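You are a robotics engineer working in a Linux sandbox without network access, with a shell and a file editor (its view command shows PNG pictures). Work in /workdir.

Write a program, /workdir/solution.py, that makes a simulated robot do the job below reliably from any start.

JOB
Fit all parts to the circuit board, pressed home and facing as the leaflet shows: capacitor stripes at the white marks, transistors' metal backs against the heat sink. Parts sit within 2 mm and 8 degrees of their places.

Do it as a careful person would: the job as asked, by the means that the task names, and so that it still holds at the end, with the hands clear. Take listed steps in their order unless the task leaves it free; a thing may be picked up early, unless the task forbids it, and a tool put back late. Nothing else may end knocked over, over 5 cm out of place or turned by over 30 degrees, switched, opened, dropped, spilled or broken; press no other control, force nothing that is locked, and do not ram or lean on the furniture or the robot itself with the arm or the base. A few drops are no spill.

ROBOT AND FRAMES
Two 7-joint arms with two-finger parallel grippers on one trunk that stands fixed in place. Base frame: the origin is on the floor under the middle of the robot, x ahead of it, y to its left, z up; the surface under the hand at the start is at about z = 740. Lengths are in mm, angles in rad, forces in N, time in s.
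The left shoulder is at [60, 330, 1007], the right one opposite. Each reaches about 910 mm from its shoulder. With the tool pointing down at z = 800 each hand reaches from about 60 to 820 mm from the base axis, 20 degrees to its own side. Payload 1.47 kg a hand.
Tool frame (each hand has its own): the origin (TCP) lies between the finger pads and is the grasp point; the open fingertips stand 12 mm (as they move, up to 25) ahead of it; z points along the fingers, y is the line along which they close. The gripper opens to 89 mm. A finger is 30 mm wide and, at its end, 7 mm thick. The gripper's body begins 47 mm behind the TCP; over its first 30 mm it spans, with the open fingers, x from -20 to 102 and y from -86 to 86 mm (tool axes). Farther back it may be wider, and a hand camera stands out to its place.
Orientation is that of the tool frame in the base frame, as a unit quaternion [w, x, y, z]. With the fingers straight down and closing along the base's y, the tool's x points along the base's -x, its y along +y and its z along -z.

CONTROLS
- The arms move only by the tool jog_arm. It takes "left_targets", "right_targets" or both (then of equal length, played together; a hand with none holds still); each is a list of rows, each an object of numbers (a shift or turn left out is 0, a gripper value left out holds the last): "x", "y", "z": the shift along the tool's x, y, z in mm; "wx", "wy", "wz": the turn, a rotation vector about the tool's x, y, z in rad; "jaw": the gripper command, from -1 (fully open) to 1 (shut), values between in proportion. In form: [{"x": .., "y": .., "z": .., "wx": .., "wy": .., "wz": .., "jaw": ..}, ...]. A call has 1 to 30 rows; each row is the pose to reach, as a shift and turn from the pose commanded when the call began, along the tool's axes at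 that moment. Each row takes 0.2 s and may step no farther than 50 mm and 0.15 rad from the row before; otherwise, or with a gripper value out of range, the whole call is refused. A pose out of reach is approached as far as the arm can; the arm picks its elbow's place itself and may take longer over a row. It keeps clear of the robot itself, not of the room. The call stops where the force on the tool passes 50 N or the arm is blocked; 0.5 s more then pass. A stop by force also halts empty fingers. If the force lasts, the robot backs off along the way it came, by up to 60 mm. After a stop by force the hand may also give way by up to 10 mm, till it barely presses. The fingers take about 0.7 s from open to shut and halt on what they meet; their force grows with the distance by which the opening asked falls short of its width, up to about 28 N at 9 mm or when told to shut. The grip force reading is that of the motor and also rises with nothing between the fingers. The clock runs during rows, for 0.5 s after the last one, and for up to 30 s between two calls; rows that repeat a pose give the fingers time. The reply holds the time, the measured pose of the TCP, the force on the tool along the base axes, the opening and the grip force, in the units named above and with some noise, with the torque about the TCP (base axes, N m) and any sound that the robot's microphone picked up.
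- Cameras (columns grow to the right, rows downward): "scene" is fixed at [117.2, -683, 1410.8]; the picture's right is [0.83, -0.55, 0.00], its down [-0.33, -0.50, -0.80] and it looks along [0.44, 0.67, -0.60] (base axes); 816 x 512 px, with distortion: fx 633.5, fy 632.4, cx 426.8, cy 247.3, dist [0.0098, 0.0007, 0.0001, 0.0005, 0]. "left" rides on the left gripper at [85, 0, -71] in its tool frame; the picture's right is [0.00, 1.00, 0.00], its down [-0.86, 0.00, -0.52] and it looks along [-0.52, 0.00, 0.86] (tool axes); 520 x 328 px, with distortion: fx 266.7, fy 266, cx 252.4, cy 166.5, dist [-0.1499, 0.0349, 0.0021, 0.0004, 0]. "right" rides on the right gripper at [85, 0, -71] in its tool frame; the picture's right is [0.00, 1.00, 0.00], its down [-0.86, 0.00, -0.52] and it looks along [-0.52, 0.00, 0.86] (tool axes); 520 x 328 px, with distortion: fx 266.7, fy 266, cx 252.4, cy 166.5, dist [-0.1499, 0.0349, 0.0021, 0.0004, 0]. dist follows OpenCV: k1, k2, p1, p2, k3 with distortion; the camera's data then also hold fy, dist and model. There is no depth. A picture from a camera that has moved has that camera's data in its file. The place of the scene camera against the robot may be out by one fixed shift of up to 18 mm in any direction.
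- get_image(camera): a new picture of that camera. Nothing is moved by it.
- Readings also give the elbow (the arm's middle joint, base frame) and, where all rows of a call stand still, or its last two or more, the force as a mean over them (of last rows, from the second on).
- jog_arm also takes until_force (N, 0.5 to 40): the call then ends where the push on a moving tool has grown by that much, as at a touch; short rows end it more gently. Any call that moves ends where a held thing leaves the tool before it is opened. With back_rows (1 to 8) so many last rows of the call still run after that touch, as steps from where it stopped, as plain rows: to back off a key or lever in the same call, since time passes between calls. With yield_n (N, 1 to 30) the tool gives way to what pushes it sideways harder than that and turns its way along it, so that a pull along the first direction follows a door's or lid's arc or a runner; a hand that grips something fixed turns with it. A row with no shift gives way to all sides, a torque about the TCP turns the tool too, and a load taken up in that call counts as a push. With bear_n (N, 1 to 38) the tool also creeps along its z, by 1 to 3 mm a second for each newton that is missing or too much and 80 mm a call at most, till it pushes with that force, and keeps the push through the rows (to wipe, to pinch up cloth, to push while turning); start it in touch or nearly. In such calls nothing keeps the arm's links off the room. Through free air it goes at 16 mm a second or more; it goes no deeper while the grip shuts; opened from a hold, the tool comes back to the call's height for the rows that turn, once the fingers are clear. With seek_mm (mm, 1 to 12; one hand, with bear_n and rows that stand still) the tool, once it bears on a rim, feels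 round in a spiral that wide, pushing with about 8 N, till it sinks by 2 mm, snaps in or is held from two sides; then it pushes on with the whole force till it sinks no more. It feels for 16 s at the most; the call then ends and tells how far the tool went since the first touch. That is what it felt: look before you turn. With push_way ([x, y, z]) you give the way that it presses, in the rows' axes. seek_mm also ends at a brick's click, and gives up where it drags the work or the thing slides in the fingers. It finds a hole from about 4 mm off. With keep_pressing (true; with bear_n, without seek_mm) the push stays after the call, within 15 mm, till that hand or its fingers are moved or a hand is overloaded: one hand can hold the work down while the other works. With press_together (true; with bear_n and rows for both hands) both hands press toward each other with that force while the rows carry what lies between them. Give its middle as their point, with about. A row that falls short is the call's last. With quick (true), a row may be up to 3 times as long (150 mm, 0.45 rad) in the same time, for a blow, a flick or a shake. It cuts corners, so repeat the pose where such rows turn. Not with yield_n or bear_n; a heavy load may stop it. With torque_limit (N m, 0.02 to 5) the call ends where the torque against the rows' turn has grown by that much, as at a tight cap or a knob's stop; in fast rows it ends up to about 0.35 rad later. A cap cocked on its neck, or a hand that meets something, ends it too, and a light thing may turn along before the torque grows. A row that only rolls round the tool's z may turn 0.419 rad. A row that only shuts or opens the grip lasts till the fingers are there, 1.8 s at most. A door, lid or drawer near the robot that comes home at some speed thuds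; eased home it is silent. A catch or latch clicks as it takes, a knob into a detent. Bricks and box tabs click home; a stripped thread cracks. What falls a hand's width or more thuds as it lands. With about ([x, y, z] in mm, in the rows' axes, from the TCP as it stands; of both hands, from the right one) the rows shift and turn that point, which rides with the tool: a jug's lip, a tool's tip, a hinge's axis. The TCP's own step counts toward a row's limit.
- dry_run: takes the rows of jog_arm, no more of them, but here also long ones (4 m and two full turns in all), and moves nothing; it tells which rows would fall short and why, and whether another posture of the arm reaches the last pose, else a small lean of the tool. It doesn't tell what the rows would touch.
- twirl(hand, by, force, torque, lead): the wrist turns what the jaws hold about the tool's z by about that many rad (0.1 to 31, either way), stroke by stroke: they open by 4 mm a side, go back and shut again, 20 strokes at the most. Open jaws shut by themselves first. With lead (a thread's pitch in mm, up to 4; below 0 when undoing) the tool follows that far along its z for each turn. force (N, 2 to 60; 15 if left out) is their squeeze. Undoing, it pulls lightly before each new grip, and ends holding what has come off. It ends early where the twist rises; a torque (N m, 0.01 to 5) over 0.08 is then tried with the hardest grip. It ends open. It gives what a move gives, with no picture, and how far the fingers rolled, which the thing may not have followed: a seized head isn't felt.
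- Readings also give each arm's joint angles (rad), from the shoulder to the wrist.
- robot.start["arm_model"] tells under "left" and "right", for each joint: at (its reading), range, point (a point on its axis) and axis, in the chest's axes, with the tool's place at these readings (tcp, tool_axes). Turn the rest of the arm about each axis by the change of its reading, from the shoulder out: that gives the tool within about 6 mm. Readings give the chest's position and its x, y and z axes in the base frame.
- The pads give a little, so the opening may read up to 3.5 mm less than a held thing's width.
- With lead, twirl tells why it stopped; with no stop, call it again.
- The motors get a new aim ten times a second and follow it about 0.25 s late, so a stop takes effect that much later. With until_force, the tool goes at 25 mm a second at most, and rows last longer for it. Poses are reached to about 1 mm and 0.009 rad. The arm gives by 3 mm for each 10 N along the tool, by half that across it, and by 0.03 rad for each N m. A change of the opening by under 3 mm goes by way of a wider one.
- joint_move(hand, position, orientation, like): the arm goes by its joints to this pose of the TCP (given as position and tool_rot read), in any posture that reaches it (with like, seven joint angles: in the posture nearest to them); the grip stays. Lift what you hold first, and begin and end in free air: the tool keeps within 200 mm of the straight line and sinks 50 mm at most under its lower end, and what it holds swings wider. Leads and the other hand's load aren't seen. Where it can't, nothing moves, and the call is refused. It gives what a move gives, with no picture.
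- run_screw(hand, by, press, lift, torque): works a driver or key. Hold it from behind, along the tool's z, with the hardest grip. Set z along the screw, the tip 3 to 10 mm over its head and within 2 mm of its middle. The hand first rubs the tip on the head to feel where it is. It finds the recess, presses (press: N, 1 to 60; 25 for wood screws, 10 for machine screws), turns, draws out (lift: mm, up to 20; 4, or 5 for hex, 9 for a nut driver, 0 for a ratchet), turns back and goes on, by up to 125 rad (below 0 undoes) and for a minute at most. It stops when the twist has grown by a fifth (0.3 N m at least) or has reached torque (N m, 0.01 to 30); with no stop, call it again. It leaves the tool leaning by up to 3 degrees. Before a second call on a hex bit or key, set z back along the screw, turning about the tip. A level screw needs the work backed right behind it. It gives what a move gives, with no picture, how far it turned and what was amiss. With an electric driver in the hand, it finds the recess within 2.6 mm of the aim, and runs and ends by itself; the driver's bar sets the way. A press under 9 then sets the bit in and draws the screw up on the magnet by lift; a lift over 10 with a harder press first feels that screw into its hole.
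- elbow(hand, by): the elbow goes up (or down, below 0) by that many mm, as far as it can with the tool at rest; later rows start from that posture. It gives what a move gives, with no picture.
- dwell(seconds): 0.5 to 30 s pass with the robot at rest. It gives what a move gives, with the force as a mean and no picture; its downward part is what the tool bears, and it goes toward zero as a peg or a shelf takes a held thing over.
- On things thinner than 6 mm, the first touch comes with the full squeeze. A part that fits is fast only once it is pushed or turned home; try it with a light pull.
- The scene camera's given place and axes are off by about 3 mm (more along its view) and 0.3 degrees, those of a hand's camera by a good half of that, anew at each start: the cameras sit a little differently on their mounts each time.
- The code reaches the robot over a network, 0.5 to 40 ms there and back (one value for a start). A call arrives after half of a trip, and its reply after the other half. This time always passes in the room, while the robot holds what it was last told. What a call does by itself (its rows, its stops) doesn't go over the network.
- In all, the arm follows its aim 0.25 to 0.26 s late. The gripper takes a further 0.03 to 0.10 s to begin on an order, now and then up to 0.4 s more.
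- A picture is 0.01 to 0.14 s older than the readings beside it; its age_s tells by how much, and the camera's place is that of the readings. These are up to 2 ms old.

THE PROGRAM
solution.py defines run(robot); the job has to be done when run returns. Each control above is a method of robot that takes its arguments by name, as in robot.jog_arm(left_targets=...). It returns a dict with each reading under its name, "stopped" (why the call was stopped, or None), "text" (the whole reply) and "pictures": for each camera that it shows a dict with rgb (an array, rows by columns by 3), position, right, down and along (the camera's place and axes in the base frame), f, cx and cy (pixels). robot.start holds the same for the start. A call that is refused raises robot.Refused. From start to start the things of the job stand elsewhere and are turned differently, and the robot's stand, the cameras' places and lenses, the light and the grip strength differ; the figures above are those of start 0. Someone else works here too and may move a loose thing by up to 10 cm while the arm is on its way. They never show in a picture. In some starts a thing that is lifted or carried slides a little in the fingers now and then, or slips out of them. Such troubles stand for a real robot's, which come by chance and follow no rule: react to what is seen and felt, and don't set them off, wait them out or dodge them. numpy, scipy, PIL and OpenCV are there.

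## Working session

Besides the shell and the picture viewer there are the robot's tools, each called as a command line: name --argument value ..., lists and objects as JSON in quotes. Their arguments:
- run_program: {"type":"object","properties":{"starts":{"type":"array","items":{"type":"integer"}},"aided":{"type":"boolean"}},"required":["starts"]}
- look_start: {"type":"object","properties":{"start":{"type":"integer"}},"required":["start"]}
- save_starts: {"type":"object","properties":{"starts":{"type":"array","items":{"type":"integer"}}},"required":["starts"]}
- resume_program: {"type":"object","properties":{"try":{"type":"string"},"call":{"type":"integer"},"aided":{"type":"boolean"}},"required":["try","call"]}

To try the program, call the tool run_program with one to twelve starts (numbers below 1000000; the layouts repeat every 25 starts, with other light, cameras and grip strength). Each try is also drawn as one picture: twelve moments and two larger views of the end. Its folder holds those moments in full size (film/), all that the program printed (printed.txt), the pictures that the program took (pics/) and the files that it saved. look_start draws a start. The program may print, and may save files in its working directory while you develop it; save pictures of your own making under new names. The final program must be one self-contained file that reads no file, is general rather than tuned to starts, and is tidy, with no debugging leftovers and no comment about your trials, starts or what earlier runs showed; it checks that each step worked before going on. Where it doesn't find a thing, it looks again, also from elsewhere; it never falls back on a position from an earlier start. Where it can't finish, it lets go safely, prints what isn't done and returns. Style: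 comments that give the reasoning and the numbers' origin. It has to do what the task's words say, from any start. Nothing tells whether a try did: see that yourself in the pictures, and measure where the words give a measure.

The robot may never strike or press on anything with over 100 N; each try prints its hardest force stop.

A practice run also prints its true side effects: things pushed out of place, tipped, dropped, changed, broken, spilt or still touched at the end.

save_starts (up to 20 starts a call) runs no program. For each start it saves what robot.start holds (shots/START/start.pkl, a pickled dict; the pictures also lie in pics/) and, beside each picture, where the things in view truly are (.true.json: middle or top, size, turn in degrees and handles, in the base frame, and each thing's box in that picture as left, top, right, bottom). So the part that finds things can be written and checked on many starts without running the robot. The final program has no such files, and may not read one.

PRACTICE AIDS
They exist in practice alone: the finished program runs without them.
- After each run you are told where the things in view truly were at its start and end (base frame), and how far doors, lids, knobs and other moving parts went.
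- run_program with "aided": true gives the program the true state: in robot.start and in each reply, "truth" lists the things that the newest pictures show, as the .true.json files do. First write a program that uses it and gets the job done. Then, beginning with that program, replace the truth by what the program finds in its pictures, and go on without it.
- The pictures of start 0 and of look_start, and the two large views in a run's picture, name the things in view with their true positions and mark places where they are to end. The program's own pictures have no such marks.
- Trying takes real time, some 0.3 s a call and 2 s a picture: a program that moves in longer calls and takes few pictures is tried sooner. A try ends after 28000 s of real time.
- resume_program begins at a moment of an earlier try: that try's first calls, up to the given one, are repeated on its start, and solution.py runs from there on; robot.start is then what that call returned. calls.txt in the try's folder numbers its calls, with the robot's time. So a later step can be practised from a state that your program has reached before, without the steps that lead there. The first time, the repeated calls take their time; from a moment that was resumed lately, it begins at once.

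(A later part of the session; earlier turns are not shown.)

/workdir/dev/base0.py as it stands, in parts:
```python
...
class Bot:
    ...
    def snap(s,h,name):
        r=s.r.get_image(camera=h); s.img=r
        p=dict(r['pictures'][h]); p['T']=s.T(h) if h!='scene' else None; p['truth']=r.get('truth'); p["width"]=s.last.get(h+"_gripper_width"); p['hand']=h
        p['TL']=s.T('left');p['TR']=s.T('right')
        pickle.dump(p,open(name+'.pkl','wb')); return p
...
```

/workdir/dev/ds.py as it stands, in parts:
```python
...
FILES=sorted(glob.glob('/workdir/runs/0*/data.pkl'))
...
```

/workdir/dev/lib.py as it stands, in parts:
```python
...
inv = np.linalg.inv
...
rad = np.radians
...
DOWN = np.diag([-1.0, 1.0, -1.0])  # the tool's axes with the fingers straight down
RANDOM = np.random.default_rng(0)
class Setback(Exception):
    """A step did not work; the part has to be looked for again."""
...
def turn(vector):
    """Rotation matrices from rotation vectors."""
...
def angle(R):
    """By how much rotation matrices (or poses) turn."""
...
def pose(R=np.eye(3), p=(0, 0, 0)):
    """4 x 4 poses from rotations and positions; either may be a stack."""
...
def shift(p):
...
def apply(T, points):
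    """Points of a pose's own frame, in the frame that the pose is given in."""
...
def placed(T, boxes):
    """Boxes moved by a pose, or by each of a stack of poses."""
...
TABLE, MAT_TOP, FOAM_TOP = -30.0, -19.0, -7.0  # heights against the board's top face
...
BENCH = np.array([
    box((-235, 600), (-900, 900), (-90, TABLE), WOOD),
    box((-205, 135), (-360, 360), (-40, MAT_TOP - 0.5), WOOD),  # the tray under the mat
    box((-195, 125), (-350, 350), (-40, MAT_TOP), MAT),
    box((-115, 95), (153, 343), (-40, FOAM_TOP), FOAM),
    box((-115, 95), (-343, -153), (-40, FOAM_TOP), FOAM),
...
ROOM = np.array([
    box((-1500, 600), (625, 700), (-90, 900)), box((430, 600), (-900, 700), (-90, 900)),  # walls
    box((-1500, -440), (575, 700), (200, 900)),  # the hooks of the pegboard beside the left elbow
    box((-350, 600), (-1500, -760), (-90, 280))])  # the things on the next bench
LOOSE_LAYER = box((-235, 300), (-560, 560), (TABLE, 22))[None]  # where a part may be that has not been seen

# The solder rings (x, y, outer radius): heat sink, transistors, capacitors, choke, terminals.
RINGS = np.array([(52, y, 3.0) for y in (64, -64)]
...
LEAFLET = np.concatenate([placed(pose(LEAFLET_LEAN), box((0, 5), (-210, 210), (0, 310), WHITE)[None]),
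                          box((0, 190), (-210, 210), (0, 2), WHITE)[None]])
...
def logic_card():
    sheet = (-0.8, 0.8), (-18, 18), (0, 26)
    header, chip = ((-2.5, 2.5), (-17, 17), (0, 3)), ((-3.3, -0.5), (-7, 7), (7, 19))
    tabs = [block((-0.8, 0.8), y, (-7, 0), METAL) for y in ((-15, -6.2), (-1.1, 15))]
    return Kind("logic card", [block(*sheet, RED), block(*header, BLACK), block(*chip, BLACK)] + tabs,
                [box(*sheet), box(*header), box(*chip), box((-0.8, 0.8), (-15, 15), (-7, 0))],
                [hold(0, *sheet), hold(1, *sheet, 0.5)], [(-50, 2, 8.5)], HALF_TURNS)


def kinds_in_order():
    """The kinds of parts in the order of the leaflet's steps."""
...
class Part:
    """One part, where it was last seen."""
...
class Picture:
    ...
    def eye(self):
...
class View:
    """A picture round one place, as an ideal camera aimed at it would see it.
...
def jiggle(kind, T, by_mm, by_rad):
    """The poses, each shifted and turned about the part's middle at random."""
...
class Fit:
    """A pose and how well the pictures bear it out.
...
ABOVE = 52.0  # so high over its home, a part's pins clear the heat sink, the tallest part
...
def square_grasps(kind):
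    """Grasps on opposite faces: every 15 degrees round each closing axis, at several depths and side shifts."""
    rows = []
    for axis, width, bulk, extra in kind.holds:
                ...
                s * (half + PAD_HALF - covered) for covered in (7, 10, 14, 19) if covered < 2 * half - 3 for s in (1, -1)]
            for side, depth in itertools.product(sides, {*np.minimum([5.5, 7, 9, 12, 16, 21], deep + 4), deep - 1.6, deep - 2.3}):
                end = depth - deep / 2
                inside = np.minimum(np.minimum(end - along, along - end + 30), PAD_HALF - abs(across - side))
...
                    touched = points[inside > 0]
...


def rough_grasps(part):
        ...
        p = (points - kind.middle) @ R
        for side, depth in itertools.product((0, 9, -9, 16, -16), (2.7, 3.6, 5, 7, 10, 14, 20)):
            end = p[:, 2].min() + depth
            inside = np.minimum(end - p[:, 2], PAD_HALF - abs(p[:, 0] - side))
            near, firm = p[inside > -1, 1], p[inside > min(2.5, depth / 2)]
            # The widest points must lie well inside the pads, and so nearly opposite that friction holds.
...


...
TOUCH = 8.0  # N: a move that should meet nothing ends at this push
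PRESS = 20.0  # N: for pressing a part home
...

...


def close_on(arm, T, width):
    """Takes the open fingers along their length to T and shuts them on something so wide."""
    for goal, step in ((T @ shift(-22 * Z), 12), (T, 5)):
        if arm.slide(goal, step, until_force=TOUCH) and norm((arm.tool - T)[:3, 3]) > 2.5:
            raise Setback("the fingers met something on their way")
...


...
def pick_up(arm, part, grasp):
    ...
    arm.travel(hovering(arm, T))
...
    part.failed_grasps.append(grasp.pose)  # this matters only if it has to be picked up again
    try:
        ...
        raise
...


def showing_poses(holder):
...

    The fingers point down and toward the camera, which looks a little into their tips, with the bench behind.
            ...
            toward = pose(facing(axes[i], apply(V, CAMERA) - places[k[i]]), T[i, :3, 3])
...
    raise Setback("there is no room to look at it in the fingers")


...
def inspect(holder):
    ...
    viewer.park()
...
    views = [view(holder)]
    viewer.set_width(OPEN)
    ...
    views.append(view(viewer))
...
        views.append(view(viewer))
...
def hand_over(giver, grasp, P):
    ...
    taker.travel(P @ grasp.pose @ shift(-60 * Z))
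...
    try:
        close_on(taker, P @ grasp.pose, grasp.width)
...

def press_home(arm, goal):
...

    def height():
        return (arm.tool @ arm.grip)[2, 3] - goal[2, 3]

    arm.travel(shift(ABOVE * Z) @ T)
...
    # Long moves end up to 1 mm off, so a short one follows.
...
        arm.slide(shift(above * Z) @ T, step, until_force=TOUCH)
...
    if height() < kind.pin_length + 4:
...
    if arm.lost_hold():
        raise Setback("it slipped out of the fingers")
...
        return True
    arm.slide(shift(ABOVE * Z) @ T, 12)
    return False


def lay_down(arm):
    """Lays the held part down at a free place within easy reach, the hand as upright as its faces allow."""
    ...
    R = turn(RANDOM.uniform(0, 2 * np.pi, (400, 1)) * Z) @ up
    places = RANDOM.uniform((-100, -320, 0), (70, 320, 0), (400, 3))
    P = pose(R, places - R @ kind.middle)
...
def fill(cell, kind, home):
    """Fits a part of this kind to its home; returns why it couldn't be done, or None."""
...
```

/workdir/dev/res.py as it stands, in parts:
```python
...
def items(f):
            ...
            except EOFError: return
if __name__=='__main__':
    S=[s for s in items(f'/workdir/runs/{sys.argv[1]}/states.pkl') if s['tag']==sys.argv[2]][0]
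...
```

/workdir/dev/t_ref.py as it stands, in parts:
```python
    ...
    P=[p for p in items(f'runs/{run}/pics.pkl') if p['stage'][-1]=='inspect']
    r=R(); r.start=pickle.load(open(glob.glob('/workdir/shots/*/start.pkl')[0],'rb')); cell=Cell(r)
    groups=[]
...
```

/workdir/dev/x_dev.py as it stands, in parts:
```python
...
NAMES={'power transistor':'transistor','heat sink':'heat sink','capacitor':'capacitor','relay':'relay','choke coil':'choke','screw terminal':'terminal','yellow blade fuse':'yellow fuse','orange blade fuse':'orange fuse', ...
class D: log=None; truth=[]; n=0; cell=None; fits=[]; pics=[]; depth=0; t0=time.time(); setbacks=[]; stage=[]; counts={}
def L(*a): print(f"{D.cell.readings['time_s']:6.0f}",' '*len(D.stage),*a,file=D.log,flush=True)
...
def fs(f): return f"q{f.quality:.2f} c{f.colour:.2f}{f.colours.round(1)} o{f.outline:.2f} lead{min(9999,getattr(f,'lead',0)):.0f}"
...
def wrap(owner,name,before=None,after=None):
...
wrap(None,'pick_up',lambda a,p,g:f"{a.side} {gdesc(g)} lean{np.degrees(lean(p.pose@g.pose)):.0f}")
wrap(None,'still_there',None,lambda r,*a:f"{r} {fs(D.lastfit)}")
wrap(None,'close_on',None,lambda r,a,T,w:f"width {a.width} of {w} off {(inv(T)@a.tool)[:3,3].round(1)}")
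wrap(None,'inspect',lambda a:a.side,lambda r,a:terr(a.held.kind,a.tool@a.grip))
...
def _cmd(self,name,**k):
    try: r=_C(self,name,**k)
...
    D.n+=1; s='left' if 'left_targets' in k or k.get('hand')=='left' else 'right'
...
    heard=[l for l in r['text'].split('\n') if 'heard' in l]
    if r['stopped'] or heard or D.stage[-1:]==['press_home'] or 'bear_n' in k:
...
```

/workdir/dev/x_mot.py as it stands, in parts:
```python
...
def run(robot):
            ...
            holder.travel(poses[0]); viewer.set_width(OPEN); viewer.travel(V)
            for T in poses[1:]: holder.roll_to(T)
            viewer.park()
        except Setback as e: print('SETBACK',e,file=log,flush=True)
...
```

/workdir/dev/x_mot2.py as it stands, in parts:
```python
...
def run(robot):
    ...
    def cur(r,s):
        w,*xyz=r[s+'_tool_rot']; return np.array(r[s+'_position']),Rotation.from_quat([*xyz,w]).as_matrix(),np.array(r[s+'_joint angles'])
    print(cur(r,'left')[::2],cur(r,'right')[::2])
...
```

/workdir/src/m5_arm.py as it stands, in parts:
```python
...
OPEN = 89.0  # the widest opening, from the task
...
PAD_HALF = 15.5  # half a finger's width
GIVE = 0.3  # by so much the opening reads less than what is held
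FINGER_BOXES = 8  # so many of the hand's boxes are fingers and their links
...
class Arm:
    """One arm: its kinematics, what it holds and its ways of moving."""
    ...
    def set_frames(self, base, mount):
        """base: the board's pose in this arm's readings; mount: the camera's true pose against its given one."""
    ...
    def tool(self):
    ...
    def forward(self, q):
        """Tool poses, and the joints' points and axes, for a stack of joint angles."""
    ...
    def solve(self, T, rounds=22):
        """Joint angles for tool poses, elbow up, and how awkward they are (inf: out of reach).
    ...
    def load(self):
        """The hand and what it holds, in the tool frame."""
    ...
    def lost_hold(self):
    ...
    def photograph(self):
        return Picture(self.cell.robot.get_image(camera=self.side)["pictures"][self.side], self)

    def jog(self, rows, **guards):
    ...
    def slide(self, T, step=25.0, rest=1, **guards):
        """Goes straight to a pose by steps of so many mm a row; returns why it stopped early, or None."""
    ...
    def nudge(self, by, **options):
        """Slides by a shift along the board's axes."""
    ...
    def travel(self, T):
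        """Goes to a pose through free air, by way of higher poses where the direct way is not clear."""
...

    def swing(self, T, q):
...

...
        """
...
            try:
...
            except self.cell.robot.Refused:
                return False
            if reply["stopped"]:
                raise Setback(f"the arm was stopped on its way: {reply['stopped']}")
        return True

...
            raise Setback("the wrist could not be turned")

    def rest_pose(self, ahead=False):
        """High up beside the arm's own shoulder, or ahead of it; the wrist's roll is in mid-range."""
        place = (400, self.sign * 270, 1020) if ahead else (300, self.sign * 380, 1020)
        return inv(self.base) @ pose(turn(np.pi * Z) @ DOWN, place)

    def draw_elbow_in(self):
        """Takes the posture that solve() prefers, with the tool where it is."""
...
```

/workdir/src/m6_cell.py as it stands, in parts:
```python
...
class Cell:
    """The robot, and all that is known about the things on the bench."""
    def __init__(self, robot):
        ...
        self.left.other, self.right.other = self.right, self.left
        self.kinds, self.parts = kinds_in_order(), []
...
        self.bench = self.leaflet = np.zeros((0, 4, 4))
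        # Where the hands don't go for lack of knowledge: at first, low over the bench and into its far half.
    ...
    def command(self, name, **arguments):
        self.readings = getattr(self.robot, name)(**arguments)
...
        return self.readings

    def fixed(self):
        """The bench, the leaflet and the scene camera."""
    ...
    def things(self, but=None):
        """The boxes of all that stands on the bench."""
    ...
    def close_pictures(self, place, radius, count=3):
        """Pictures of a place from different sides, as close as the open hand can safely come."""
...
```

```bash
cd /workdir; grep -h -A9 "press_home [lr]" runs/012_start18/log.txt | grep -v joint_move | cut -c1-200 | head -12;  awk '/######## capacitor2/{p=1} p' runs/012_start8/log.txt | grep -A12 "press_home [lr]" | cut -c1-200 | head -14; grep -h "check_fitted" -A1 runs/012_*/log.txt | grep locate | cut -c1-200
python3 - <<'E'
def sub(f,*pairs):
    s=open(f).read()
    for a,b in zip(pairs[::2],pairs[1::2]):
        assert a in s,(f,a)
        s=s.replace(a,b)
    open(f,'w').write(s)
s=open('src/m5_arm.py').read()
old=s[s.index('    def swing('):s.index('    def draw_elbow_in')]
sub('src/m5_arm.py',old,'''    def swing(self, T, q):
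        """Goes by the joints to a pose and posture; False if the robot refuses.

        With a load, joint_move takes no turn of much over 2.5 rad, so long ways are cut up.
        """
        way = np.linspace(self.joints, q, 13)
        poses = self.forward(way)[0]
        turning = max(angle(inv(poses[:-1]) @ poses[1:]).sum(), abs(way[-1] - way[0]).max())
        legs = min(4, int(turning / 2.2) + 1) if self.held else 1
        poses[-1], self.parked = T, False
        for k in range(12 // legs, 13, 12 // legs):
            goal = self.base @ poses[k]
            *xyz, w = Rotation.from_matrix(goal[:3, :3]).as_quat()
            try:
                reply = self.cell.command("joint_move", hand=self.side, position=goal[:3, 3].tolist(),
                                          orientation=[float(c) for c in (w, *xyz)], like=way[k].tolist())
            except self.cell.robot.Refused:
                return False
            if reply["stopped"]:
                raise Setback(f"the arm was stopped on its way: {reply['stopped']}")
        return True

    def roll_to(self, angle7):
        """Turns the last joint alone."""
        q = np.r_[self.joints[:6], angle7]
        now, then = self.forward(np.array([self.joints, q]))[0]
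        if not self.swing(self.tool @ inv(now) @ then, q):
            raise Setback("the wrist could not be turned")

    def rest_pose(self, ahead=False):
        """High up beside the arm's own shoulder, or ahead of it; the wrist's roll is in mid-range."""
        place = (400, self.sign * 270, 1020) if ahead else (300, self.sign * 380, 1020)
        return inv(self.base) @ pose(turn(np.pi * Z) @ DOWN, place)

''','GIVE = 1.0 ','GIVE = 0.3 ')
sub('src/m8_job.py','''            return toward @ pose(turn(rad([20, 140, 215])[:, None] * Z)), V''',
'''            rolls = np.array([(20, 140, 215), (-20, -140, -215), (35, 155, 230), (-35, -155, -230)])
            for poses in toward @ pose(turn(rad(rolls)[..., None] * Z)):
                joints, awkward = holder.solve(poses)
                if np.isfinite(awkward).all():
                    order = np.argsort(joints[:, 6] * (1 if holder.joints[6] < 0 else -1))
                    return poses[order[0]], joints[order[1:], 6], V''',
'''    """Three tool poses, rolled far apart, that show the held part to the other hand's camera, and that hand's pose.
''','''    """How to show the held part to the other hand's camera: a tool pose, two further rolls, that hand's pose.
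''',
'''    poses, V = showing_poses(holder)
    poses = poses[np.argsort(holder.solve(poses)[0][:, 6] * (1 if holder.joints[6] < 0 else -1))]
    holder.travel(poses[0])
''','''    T, rolls, V = showing_poses(holder)
    holder.travel(T)
''','''    for T in poses[1:]:
        holder.roll_to(T)''','''    for roll in rolls:
        holder.roll_to(roll)''')
s=open('src/m8_job.py').read()
sub('src/m8_job.py',s[s.index('def aim('):s.index('def close_on')],'''def still_there(arm, part, boxes):
    """Whether the hand that is about to take a part sees it where it was; someone may have moved it."""
    view = View(arm.photograph(), part.middle, part.kind.radius + 10, boxes)
    return Fit(part.kind, part.pose, [view]).colour > -0.3


''','''    part.pose = aim(arm, part.kind, part.pose, others)
    T = part.pose @ grasp.pose
''','''    if not still_there(arm, part, others):
        raise Setback("it was moved")
''','''    P = aim(taker, part.kind, giver.tool @ giver.grip, giver.cell.things())
''','''    P = giver.tool @ giver.grip
''',s[s.index('def press_home'):s.index('def lay_down')],'''def press_home(arm, goal):
    """Sets the pins over their holes and presses; True if the part snapped in."""
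    T, kind, cell = goal @ inv(arm.grip), arm.held.kind, arm.cell

    def height():
        return (arm.tool @ arm.grip)[2, 3] - goal[2, 3]

    arm.travel(shift(ABOVE * Z) @ T)
    cell.snapped = False
    # Long moves end up to 1 mm off, so a short one follows.
    for above, step in ((kind.pin_length + 5, 12), (kind.pin_length + 2.5, 4)):
        arm.slide(shift(above * Z) @ T, step, until_force=TOUCH)
    # A light touch first: pins that miss their holes would lever the part round in the fingers.
    if height() < kind.pin_length + 4:
        arm.slide(shift(-3 * Z) @ T, 1.5, until_force=3)
        if height() > kind.pin_length - 2.5:
            arm.jog([{}] * 2, bear_n=12, seek_mm=3, push_way=(-arm.tool[2, :3]).tolist())
        if height() < kind.pin_length - 2.5 and not cell.snapped:
            arm.nudge((-9 - height()) * Z, step=1.5, until_force=PRESS)
    if arm.lost_hold():
        raise Setback("it slipped out of the fingers")
    if cell.snapped or abs(height()) < 1:
        return True
    arm.slide(shift(ABOVE * Z) @ T, 12)
    return False


''','RANDOM.uniform((-150, -320, 0)','RANDOM.uniform((-100, -320, 0)')
sub('src/m6_cell.py','''        return self.readings

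''','''        self.snapped |= "snap" in self.readings["text"]
        return self.readings

''','''        self.kinds, self.parts = kinds_in_order(), []
''','''        self.kinds, self.parts = kinds_in_order(), []
        self.snapped = False  # whether a part was heard to snap home
''')
sub('src/m7_plan.py','deep + 4), deep - 1.8})','deep + 4), deep - 1.6, deep - 2.3})','if inside.max() > 3.5 and depth < 30:','if inside.max() > np.clip(deep - 2.5, 1, 3.5) and depth < 30:',
'(5, 7, 10, 14, 20))','(2.7, 3.6, 5, 7, 10, 14, 20))','p[inside > 2.5]','p[inside > min(2.5, depth / 2)]')
s=open('dev/x_dev.py').read()
sub('dev/x_dev.py',s[s.index("wrap(None,'aim'"):s.index("wrap(None,'close_on'")],"wrap(None,'still_there',None,lambda r,*a:f\"{r} {fs(D.lastfit)}\")\n",
"    heard=[","    if name=='joint_move' and abs(np.array(r[s+'_joint angles'])-k['like']).max()>0.4: L('POSTURE',s,np.array(r[s+'_joint angles']),np.array(k['like'])); D.setbacks.append('POSTURE')\n    heard=[",
"except self.robot.Refused as e: L('REFUSED',name,str(e)[:170]); raise","except self.robot.Refused as e: L('REFUSED',name,str(e)[:170],*([getattr(self,k['hand']).joints,np.array(k['like']),bool(getattr(self,k['hand']).held)] if 'like' in k else [])); raise")
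E
cat > dev/t_mock.py <<'E'
# whole job against a kinematic mock: counts the setbacks of the planning and motion logic
from ds import *
import lib, multiprocessing as mp, traceback, collections
gt=pickle.load(open('gt.pkl','rb'))
class Robot:
    class Refused(Exception): pass
    def __init__(s): s.start=pickle.load(open(glob.glob('/workdir/shots/*/start.pkl')[0],'rb')); s.r={k:v for k,v in s.start.items() if k not in('pictures',)}; s.r['text']=''; s.r['stopped']=None; s.t=0; s.n=0; s.close={}
    def put(s,side,T,q):
        *xyz,w=Rotation.from_matrix(T[:3,:3]).as_quat(); s.r=dict(s.r,text=''); s.r[side+'_position']=T[:3,3]; s.r[side+'_tool_rot']=[w,*xyz]; s.r[side+'_joint angles']=list(q); s.n+=1
    def joint_move(s,hand,position,orientation,like):
        w,*xyz=orientation; s.t+=1.1+abs(np.array(like)-s.r[hand+'_joint angles']).max(); s.put(hand,pose(Rotation.from_quat([*xyz,w]).as_matrix(),position),like); return s.r
    def jog_arm(s,left_targets=None,right_targets=None,**k):
        a=s.cell.left if left_targets else s.cell.right; rows=left_targets or right_targets; row=rows[-1]; s.t+=0.6+0.2*len(rows)
        T=a.tool@pose(turn([row.get(c,0) for c in('wx','wy','wz')]),[row.get(c,0) for c in 'xyz']); snap=False
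        if k.get('until_force')==3 and a.held and s.goal is not None: T=s.goal@inv(a.grip); snap=True
        q=a.solve(T[None])[0][0]; q[6]=a.joints[6]+(q[6]-a.joints[6]+np.pi)%(2*np.pi)-np.pi
        s.put(a.side,a.base@T,q); s.r['text']='snap'*snap
        if 'jaw' in row: s.r[a.side+'_gripper_width']=max((1-row['jaw'])*OPEN/2,s.close.get(a,0) if row['jaw']==1 else 0)
        return s.r
def one(arg):
    f,mode=arg; d=load(f); st=f.split('start')[1].split('/')[0]; r=Robot(); r.goal=None; cell=r.cell=Cell(r); out=[]; t0=time.time(); lib.RANDOM=np.random.default_rng(int(st)+SEED)
    for a in cell.arms: a.set_frames(d['arms'][a.side].base,np.eye(4))
    cell.bench=np.r_[BENCH,ROOM]; cell.leaflet=placed(d['leaflet'],LEAFLET); cell.unexplored=LOOSE_LAYER; K={k.name:k for k in cell.kinds}
    cell.parts=[Part(K[NAMES[t['name']]],gt[f,n]) for n,(t,ps) in enumerate(d['close']) if ps and 'transistor' not in t['name']]
    cell.parts+=[Part(K['transistor'],pose(turn(np.pi*(y==229)*Z),(-5,y,-7.6))) for y in (181,229,277,325)]
    if mode=='flat':
        for p in cell.parts:
            if p.kind.name in('transistor','logic card'):
                R=turn(lib.RANDOM.uniform(0,7)*Z)@turn(lib.RANDOM.choice([-1,1])*np.pi/2*Y); P=pose(R,p.middle-R@p.kind.middle); P[2,3]+=FOAM_TOP-apply(P,p.kind.corners)[:,2].min()+lib.RANDOM.normal(0,.4); p.pose=P
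    for a in cell.arms: a.draw_elbow_in()
    now=['']
    def look_at(self,part):
        n=len(self.close_pictures(part.middle,part.kind.radius))
        if n<3: out.append(f'{now[0]} only {n} views')
    Cell.look_at=look_at; Cell.search=lambda *a:None; Arm.photograph=lambda s:None; lib.View=lambda *a,**k:None; lib.still_there=lambda *a:True; lib.locate=lambda *a,**k:None
    class F: quality=2; lead=500
    def fih(kind,grip,*a): x=F(); x.pose=jiggle(kind,grip[None],0.5,0.015)[0]; return x
    lib.fit_in_hand=fih
    def cf(cell,part,*a): cell.close_pictures(part.middle,part.kind.radius); part.pose=part.home
    if not hasattr(lib,'_co'): lib._co,lib._ph,lib._fp=lib.close_on,lib.press_home,lib.fit_part
    def co(arm,T,w): r.close[arm]=w-GIVE; lib._co(arm,T,w)
    def ph(arm,goal):
        r.goal=goal
        try: return lib._ph(arm,goal)
        finally: r.goal=None
    def fp(*a):
        try: return lib._fp(*a)
        except Setback as e: out.append(f"{now[0]} {'>'.join(x.name for x in traceback.extract_tb(e.__traceback__)[2:] if x.name not in('co','ph'))}: {e}"); raise
    lib.close_on,lib.press_home,lib.fit_part,lib.check_fitted=co,ph,fp,cf
    try:
        for kind in cell.kinds:
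            for home in kind.homes:
                now[0]=kind.name[:5]
                if mode=='flat' and kind.name not in('transistor','logic card') or not any(p.kind is kind and not p.fitted for p in cell.parts):
                    cell.parts=[p for p in cell.parts if p.kind is not kind or p.fitted]; p=Part(kind,home); p.home=home; cell.parts.append(p); continue
                why=fill(cell,kind,home)
                if why: out.append('FAILED '+kind.name+' '+why)
    except Exception: out.append(traceback.format_exc()[-700:])
    return f'{st}: sim {r.t:.0f} calls {r.n} cpu {time.time()-t0:.0f} | '+' | '.join(out)
SEED=int(sys.argv[2]) if len(sys.argv)>2 else 0
if __name__=='__main__':
    with mp.Pool(2) as P:
        for o in P.imap(one,[(f,sys.argv[1]) for f in FILES if len(sys.argv)<4 or f.split('start')[1].split('/')[0] in sys.argv[3:]],1): print(o[:900],flush=True)
E
export OMP_NUM_THREADS=1 OPENBLAS_NUM_THREADS=1; python3 dev/build.py x_dev.py; cd dev; time python3 t_mock.py all 0 8 22 0 7
```

```text
   686   press_home right lean0
   695    #356 jog_arm right F [-0.8, -0.1, 0.8] w 19.8 [51.8 -0.5 13.3] 
   696    #357 jog_arm right F [-1.1, -0.5, 0.0] w 19.8 [51.9 -0.2 11.6] 
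   698    #358 jog_arm right F [-0.4, 0.3, -0.1] w 19.8 [52.9  0.2  9.7] stopped in row 6 (right hand): FORCE
   705    #359 jog_arm right F [0.3, 1.4, -0.4] w 19.8 [51.6 -4.2  0.9] heard: snap stopped in row 2 (right hand): it sank and bears again, or is held from two sides; the commanded pose is now the mea
   705   = press_home True [-0.4 -4.2  0.9] 0.6deg
   705   let_go 
   709   check_fitted 
   718    = locate heat sink q0.82 c1.11[ 1.3  1.5 -0. ] o0.29 lead161 d[ 0.6 -5.  -0.1] 22.4deg ERR[ 2.2 -5.   0. ] yaw-0 tilt22(0)
  1452   press_home left lean1
  1456    #765 joint_move left F [-0.2, 0.3, -0.6] w 24.6 [-47.7  78.5 161.7] 
  1457    #766 joint_move left F [-0.6, 0.4, 0.5] w 24.6 [-2.4 40.2 51.7] 
  1460    #767 jog_arm left F [-0.5, 0.1, 0.1] w 24.6 [-2.3 39.8 12.2] 
  1461    #768 jog_arm left F [-0.2, 0.1, -0.5] w 24.6 [-1.8 39.4  8.7] 
  1463    #769 jog_arm left F [0.5, -0.6, 0.3] w 24.6 [-1.9 39.8  0.2] heard: snap stopped in row 8 (left hand): FORCE
  1463   = press_home True [ 0.1 -0.2  0.2] 0.2deg
  1463   let_go 
  1467   check_fitted 
  1474    = locate capacitor q-0.27 c-0.36[-0.1 -1.1  0.2] o0.54 lead193 d[-0.2 -0.4  0.2] 4.4deg ERR[-0.2 -0.3  0.4] yaw-4 tilt1(0)
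  1474  fill ######## capacitor3 cpu 335 real 2378 call 778
  1474   look_at capacitor [ -3. 288.   3.] z[ 0.99 -0.1   0.  ]
  1484    = locate capacitor q1.29 c1.94[2.6 0.9 2.2] o0.45 lead115 d[1.3 2.2 3.1] 12.7deg ERR[-0.3 -0.2 -0.5] yaw-0 tilt-1(90)
   718    = locate heat sink q0.82 c1.11[ 1.3  1.5 -0. ] o0.29 lead161 d[ 0.6 -5.  -0.1] 22.4deg ERR[ 2.2 -5.   0. ] yaw-0 tilt22(0)
  1079    = locate heat sink q0.57 c0.74[-1.1  1.9  2. ] o0.64 lead421 d[ 0.2  0.  -0. ] 1.4deg ERR[ 0.3  0.  -0.2] yaw-0 tilt1(0)
  1237    = locate capacitor q0.09 c0.12[ 0.6  0.6 -0.8] o0.53 lead200 d[-0.1 -1.4  1. ] 5.9deg ERR[-0.2 -0.   0.1] yaw3 tilt1(4)
  1474    = locate capacitor q-0.27 c-0.36[-0.1 -1.1  0.2] o0.54 lead193 d[-0.2 -0.4  0.2] 4.4deg ERR[-0.2 -0.3  0.4] yaw-4 tilt1(0)
0: sim 1319 calls 622 cpu 61 | capac : it can't be brought home as it is held
22: sim 711 calls 333 cpu 30 | choke inspect>park>travel: no free way for the arm | During handling of the above exception, another exception occurred:

Traceback (most recent call last):
  File "/workdir/dev/t_mock.py", line 56, in one
    why=fill(cell,kind,home)
  File "/workdir/dev/lib.py", line 1994, in fill
    recover(cell)
    ~~~~~~~^^^^^^
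  File "/workdir/dev/lib.py", line 1977, in recover
    lay_down(arm)
    ~~~~~~~~^^^^^
  File "/workdir/dev/lib.py", line 1936, in lay_down
    arm.other.park()
    ~~~~~~~~~~~~~~^^
  File "/workdir/dev/lib.py", line 1313, in park
    self.travel(self.rest_pose())
    ~~~~~~~~~~~^^^^^^^^^^^^^^^^^^
  File "/workdir/dev/lib.py", line 1267, in travel
    raise Setback("no free way for the arm")
lib.Setback: no free way for the arm

7: sim 1345 calls 638 cpu 63 | trans inspect>travel: no free way for the arm
8: sim 993 calls 457 cpu 43 | capac hand_over>travel: no free way for the arm | termi inspect>park>travel: no free way for the arm | During handling of the above exception, another exception occurred:

Traceback (most recent call last):
  File "/workdir/dev/t_mock.py", line 56, in one
    why=fill(cell,kind,home)
  File "/workdir/dev/lib.py", line 1994, in fill
    recover(cell)
    ~~~~~~~^^^^^^
  File "/workdir/dev/lib.py", line 1977, in recover
    lay_down(arm)
    ~~~~~~~~^^^^^
  File "/workdir/dev/lib.py", line 1936, in lay_down
    arm.other.park()
    ~~~~~~~~~~~~~~^^
  File "/workdir/dev/lib.py", line 1313, in park
    self.travel(self.rest_pose())
    ~~~~~~~~~~~^^^^^^^^^^^^^^^^^^
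  File "/workdir/dev/lib.py", line 1267, in travel
    raise Setback("no free way for the arm")
lib.Setback: no free way for the arm

real	1m51.101s
user	3m23.089s
sys	0m1.492s
```

```bash
cd /workdir; ls -la src dev; wc -l src/*.py; cat src/m0*.py src/m1*.py
```

```text
dev:
total 376
drwxr-xr-x 3 agent agent  4096 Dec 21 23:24 .
drwxr-xr-x 9 agent agent  4096 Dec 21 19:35 ..
drwxr-xr-x 2 agent agent  4096 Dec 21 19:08 __pycache__
-rw-r--r-- 1 agent agent  3103 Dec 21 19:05 ba0.py
-rw-r--r-- 1 agent agent  1057 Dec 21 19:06 ba1.py
-rw-r--r-- 1 agent agent  1500 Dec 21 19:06 ba2.py
-rw-r--r-- 1 agent agent  3794 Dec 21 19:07 base0.py
-rw-r--r-- 1 agent agent   254 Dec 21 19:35 build.py
-rw-r--r-- 1 agent agent  1880 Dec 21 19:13 cam0.py
-rw-r--r-- 1 agent agent   622 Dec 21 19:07 crops.py
-rw-r--r-- 1 agent agent  2698 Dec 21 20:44 ds.py
-rw-r--r-- 1 agent agent 72793 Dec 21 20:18 fits.pkl
-rw-r--r-- 1 agent agent 24957 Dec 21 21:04 gt.pkl
-rw-r--r-- 1 agent agent  1586 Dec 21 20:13 gt.py
-rw-r--r-- 1 agent agent  1754 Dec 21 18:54 kin0.py
-rw-r--r-- 1 agent agent  3529 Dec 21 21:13 learn.py
-rw-r--r-- 1 agent agent 99783 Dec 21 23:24 lib.py
-rw-r--r-- 1 agent agent   654 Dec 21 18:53 mont.py
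-rw-r--r-- 1 agent agent  1116 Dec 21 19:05 pnp0.py
-rw-r--r-- 1 agent agent   586 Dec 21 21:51 res.py
lrwxrwxrwx 1 agent agent     7 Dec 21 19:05 runs -> ../runs
-rw-r--r-- 1 agent agent  1419 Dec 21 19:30 sock.py
-rw-r--r-- 1 agent agent   724 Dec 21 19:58 t1.py
-rw-r--r-- 1 agent agent   880 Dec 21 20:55 t10.py
-rw-r--r-- 1 agent agent  1262 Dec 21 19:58 t2.py
-rw-r--r-- 1 agent agent   557 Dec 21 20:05 t3.py
-rw-r--r-- 1 agent agent  1905 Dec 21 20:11 t4.py
-rw-r--r-- 1 agent agent   403 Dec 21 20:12 t5.py
-rw-r--r-- 1 agent agent   862 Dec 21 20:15 t6.py
-rw-r--r-- 1 agent agent   507 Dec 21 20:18 t7.py
-rw-r--r-- 1 agent agent   540 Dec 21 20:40 t8.py
-rw-r--r-- 1 agent agent  1382 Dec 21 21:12 t9.py
-rw-r--r-- 1 agent agent  1026 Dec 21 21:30 t_conf.py
-rw-r--r-- 1 agent agent  1563 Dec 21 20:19 t_fit.py
-rw-r--r-- 1 agent agent  4673 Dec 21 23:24 t_mock.py
-rw-r--r-- 1 agent agent  1304 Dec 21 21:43 t_np.py
-rw-r--r-- 1 agent agent   626 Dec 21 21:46 t_np2.py
-rw-r--r-- 1 agent agent  2238 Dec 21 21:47 t_plan.py
-rw-r--r-- 1 agent agent   944 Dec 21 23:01 t_ref.py
-rw-r--r-- 1 agent agent  1098 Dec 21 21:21 t_sur.py
-rw-r--r-- 1 agent agent  2523 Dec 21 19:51 x_collect.py
-rw-r--r-- 1 agent agent  8266 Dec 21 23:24 x_dev.py
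-rw-r--r-- 1 agent agent  2463 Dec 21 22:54 x_mot.py
-rw-r--r-- 1 agent agent  1173 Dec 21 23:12 x_mot2.py
-rw-r--r-- 1 agent agent   819 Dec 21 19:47 x_room.py

src:
total 128
drwxr-xr-x 2 agent agent  4096 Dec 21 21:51 .
drwxr-xr-x 9 agent agent  4096 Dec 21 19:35 ..
-rw-r--r-- 1 agent agent  6419 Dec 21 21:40 m0_geometry.py
-rw-r--r-- 1 agent agent  3218 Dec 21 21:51 m1_bench.py
-rw-r--r-- 1 agent agent 12405 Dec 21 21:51 m2_parts.py
-rw-r--r-- 1 agent agent  8849 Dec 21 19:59 m3_picture.py
-rw-r--r-- 1 agent agent 20639 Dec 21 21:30 m4_fit.py
-rw-r--r-- 1 agent agent 15489 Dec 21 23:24 m5_arm.py
-rw-r--r-- 1 agent agent  7572 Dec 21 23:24 m6_cell.py
-rw-r--r-- 1 agent agent 12866 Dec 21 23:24 m7_plan.py
-rw-r--r-- 1 agent agent 12326 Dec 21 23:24 m8_job.py
  162 src/m0_geometry.py
   64 src/m1_bench.py
  236 src/m2_parts.py
  179 src/m3_picture.py
  386 src/m4_fit.py
  314 src/m5_arm.py
  145 src/m6_cell.py
  238 src/m7_plan.py
  283 src/m8_job.py
 2007 total
"""Fits the fourteen loose parts to the controller board, in the leaflet's order.

Each arm first calibrates its camera on the board's solder rings; from then on all is
reckoned in the board's frame (origin in the middle of its top face, x away from the
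robot, y to the left, z up; mm and rad). Parts are found by fitting solid models to
several pictures. A part is picked up, measured in the fingers by the other hand's
camera, passed to the other hand if it is held the wrong way for fitting, pressed home
and looked at once more. Sizes and colours were measured in the hand cameras' pictures.
"""
import copy
import functools
import itertools

import cv2
import numpy as np
from scipy.spatial.transform import Rotation

cv2.setNumThreads(1)
inv = np.linalg.inv
norm = np.linalg.norm
rad = np.radians
X, Y, Z = np.eye(3)
DOWN = np.diag([-1.0, 1.0, -1.0])  # the tool's axes with the fingers straight down
RANDOM = np.random.default_rng(0)


class Setback(Exception):
    """A step did not work; the part has to be looked for again."""


# ---------------------------------------------------------------- geometry

def unit(v):
    v = np.asarray(v, float)
    return v / (norm(v, axis=-1, keepdims=True) + 1e-12)


def cross(a, b):
    """np.cross along the last axis, without its overhead."""
    return a[..., [1, 2, 0]] * b[..., [2, 0, 1]] - a[..., [2, 0, 1]] * b[..., [1, 2, 0]]


def turn(vector):
    """Rotation matrices from rotation vectors."""
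    vector = np.array(vector, float)
    return Rotation.from_rotvec(vector.reshape(-1, 3)).as_matrix().reshape(vector.shape + (3,))


def angle(R):
    """By how much rotation matrices (or poses) turn."""
    return np.arccos(np.clip((R[..., 0, 0] + R[..., 1, 1] + R[..., 2, 2] - 1) / 2, -1, 1))


def pose(R=np.eye(3), p=(0, 0, 0)):
    """4 x 4 poses from rotations and positions; either may be a stack."""
    R, p = np.asarray(R, float), np.asarray(p, float)
    T = np.zeros(np.broadcast_shapes(R.shape[:-2], p.shape[:-1]) + (4, 4))
    T[..., :3, :3], T[..., :3, 3], T[..., 3, 3] = R, p, 1
    return T


def shift(p):
    return pose(p=p)


def apply(T, points):
    """Points of a pose's own frame, in the frame that the pose is given in."""
    points = np.asarray(points, float)
    place = T[..., :3, 3] if points.ndim == 1 else T[..., None, :3, 3]
    return points @ T[..., :3, :3].swapaxes(-1, -2) + place


def facing(z, x):
    """The rotation with this z axis and an x axis as near to x as can be."""
    z = unit(z)
    y = unit(np.cross(z, x))
    return np.stack([np.cross(y, z), y, z], -1)


def compass(azimuth, elevation=0.0):
    azimuth, elevation = np.broadcast_arrays(azimuth, elevation)
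    flat = np.cos(elevation)
    return np.stack([flat * np.cos(azimuth), flat * np.sin(azimuth), np.sin(elevation)], -1)


def box(x, y, z, stuff=0):
    """A box from its three ranges: a pose whose last row holds half sizes and a material."""
    ends = np.array([x, y, z], float)
    b = shift(ends.mean(1))
    b[3] = *abs(ends[:, 1] - ends[:, 0]) / 2, stuff
    return b


def placed(T, boxes):
    """Boxes moved by a pose, or by each of a stack of poses."""
    out = np.empty(np.broadcast_shapes(T.shape[:-2] + (1, 4, 4), boxes.shape))
    out[..., :3, :] = T[..., None, :3, :3] @ boxes[..., :3, :]
    out[..., :3, 3] += T[..., None, :3, 3]
    out[..., 3, :] = boxes[..., 3, :]
    return out


def gaps(A, B, far=30.0):
    """For each set of boxes in the stack A, its least gap to the boxes B (up to far).

    B is one set or a stack like A. The gap is the widest one along the fifteen
    separating axes: never more than the true distance, and below 0 on overlap.
    """
    most = max(1, 100000 // max(1, A.shape[1] * B.shape[-3] + 10))
    if len(A) > most:  # in portions, to keep the memory small
        return np.concatenate([gaps(A[k:k + most], B if B.ndim == 3 else B[k:k + most], far)
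                               for k in range(0, len(A), most)])
    least = np.full(len(A), float(far))
    span_a, span_b = ((abs(S[..., :3, :3]) @ S[..., 3, :3, None])[..., 0] for S in (A, B))
    near = True
    for k in range(3):
        apart = abs(A[..., :, None, k, 3] - B[..., None, :, k, 3])
        near = near & (apart - span_a[..., :, None, k] - span_b[..., None, :, k] < far)
    n, i, j = np.nonzero(near)
    a, b = A[n, i], B[j] if B.ndim == 3 else B[n, j]
    C = a[:, :3, :3].swapaxes(1, 2) @ b[:, :3, :3]
    t = (b[:, None, :3, 3] - a[:, None, :3, 3]) @ a[:, :3, :3]
    own, other = np.broadcast_to(np.eye(3), C.shape), C.swapaxes(1, 2)
    crossed = unit(np.cross(own[:, :, None], other[:, None]).reshape(-1, 9, 3) + 1e-7)
    axes = np.concatenate([own, other, crossed], 1)
    wide = (abs(axes @ t.swapaxes(1, 2)) - abs(axes) @ a[:, 3, :3, None]
            - abs(axes @ C) @ b[:, 3, :3, None])
    np.minimum.at(least, n, wide.max((1, 2)))
    return least


def cast(eye, rays, boxes):
    """How far unit rays from eye go till they meet a box (10 m at most), and that box's material."""
    rays, depth, stuff = np.float32(rays.T), np.full(len(rays), 1e4, np.float32), np.zeros(len(rays), int)
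    for b in np.float32(boxes):
        to, reach = b[:3, 3] - np.float32(eye), norm(b[3, :3])
        k = np.flatnonzero(to @ rays > (np.sqrt(to @ to - reach ** 2) if to @ to > reach ** 2 else -np.inf))
        if len(k):
            slope = 1 / (b[:3, :3].T @ rays[:, k] + 1e-9)
            middle, half = (to @ b[:3, :3])[:, None] * slope, b[3, :3, None] * abs(slope)
            enter, leave = (middle - half).max(0), (middle + half).min(0)
            hit = (enter < leave) & (enter > 0) & (enter < depth[k])
            depth[k[hit]], stuff[k[hit]] = enter[hit], b[3, 3]
    return depth, stuff


def gauss_newton(residuals, x, rounds=4):
    for _ in range(rounds):
        r = residuals(x)
        J = np.array([(residuals(x + 1e-3 * e) - r) / 1e-3 for e in np.eye(len(x))]).T
        x = x - np.linalg.lstsq(J, r, rcond=None)[0]
    return x


def spread_out(features, cost, count, taken=(), enough=1.0):
    """Indices of cheap candidates whose features differ from each other's and from those taken."""
    chosen, taken = [], list(taken)
    for _ in range(min(count, len(cost))):
        apart = np.min([norm(features - t, axis=1) for t in taken] + [np.full(len(cost), enough)], 0)
        chosen.append(int(np.argmax(apart - 0.25 * cost)))
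        taken.append(features[chosen[-1]])
    return chosen


# ---------------------------------------------------------------- the bench

(UNKNOWN, WOOD, MAT, FOAM, PCB, STEEL, BLACK, METAL, WHITE, BLUE, GREEN, RED, YELLOW, ORANGE,
 COPPER, GOLD, FINS, PRINT, PIN, FINGER) = range(20)

TABLE_HEIGHT = 740.0  # in the base frame, from the task
TABLE, MAT_TOP, FOAM_TOP = -30.0, -19.0, -7.0  # heights against the board's top face
FOAM_PADS = [np.array([-10.0, y, FOAM_TOP]) for y in (248, -248)]

BENCH = np.array([
    box((-235, 600), (-900, 900), (-90, TABLE), WOOD),
    box((-205, 135), (-360, 360), (-40, MAT_TOP - 0.5), WOOD),  # the tray under the mat
    box((-195, 125), (-350, 350), (-40, MAT_TOP), MAT),
    box((-115, 95), (153, 343), (-40, FOAM_TOP), FOAM),
    box((-115, 95), (-343, -153), (-40, FOAM_TOP), FOAM),
    box((-80, 80), (-124, 124), (-40, -0.1), STEEL),  # the fixture
    box((-65, 65), (-105, 105), (-40, 0), PCB),
    box((-33, 31), (102, 122), (-40, 6), STEEL),  # its clamps
    box((-33, 31), (-122, -102), (-40, 6), STEEL),
    box((-18, 14), (-98, -66), (-5, 10.5), STEEL),  # the relay's socket
    box((-55.5, -44.5), (-18, 22), (-5, 8.5), WHITE),  # the card's slot
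    box((-56.5, -43.5), (-60.5, -27.5), (-5, 10.5), ORANGE),  # the fuse holders
    box((-56.5, -43.5), (-99.5, -66.5), (-5, 10.5), YELLOW)])

ROOM = np.array([
    box((-1500, 600), (625, 700), (-90, 900)), box((430, 600), (-900, 700), (-90, 900)),  # walls
    box((-1500, -440), (575, 700), (200, 900)),  # the hooks of the pegboard beside the left elbow
    box((-350, 600), (-1500, -760), (-90, 280))])  # the things on the next bench

LOOSE_LAYER = box((-235, 300), (-560, 560), (TABLE, 22))[None]  # where a part may be that has not been seen

# The solder rings (x, y, outer radius): heat sink, transistors, capacitors, choke, terminals.
RINGS = np.array([(52, y, 3.0) for y in (64, -64)]
                 + [(38.35, y + d, 2.1) for y in (54, 18, -18, -54) for d in (5.45, 0, -5.45)]
                 + [(-2, y + d, 2.2) for y in (80, 40, 0) for d in (5, -5)]
                 + [(-2, -40 + d, 2.3) for d in (8, -8)]
                 + [(-52, y + d, 2.3) for y in (84, 48) for d in (6.5, -6.5)])
RING_POINTS = RINGS * [1, 1, 0]

# The leaflet is a sheet 420 wide that leans back by 30 degrees from its foot.
LEAFLET_LEAN = turn(rad(30) * Y)
LEAFLET = np.concatenate([placed(pose(LEAFLET_LEAN), box((0, 5), (-210, 210), (0, 310), WHITE)[None]),
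                          box((0, 190), (-210, 210), (0, 2), WHITE)[None]])


def height_map():
    """The bench's height at each whole mm, from -500 to 500 both ways."""
    heights = np.full((1001, 1001), TABLE, np.float32)
    for b in BENCH[1:]:
        (i0, j0), (i1, j1) = (np.int32(500 + b[:2, 3] + s * b[3, :2]) for s in (-1, 1))
        heights[i0:i1, j0:j1] = np.maximum(heights[i0:i1, j0:j1], b[2, 3] + b[3, 2])
    return cv2.erode(heights, np.ones((5, 5), np.uint8))  # steps are known to 2 mm only


HEIGHTS = height_map()
RIMS = cv2.dilate(HEIGHTS, np.ones((19, 19), np.uint8))  # the highest within 7 mm


def support(points, heights=HEIGHTS):
    """The height of the bench under these points."""
    at = np.clip(points[..., :2] + 500, 0, 1000).astype(int)
    return heights[at[..., 0], at[..., 1]]
```

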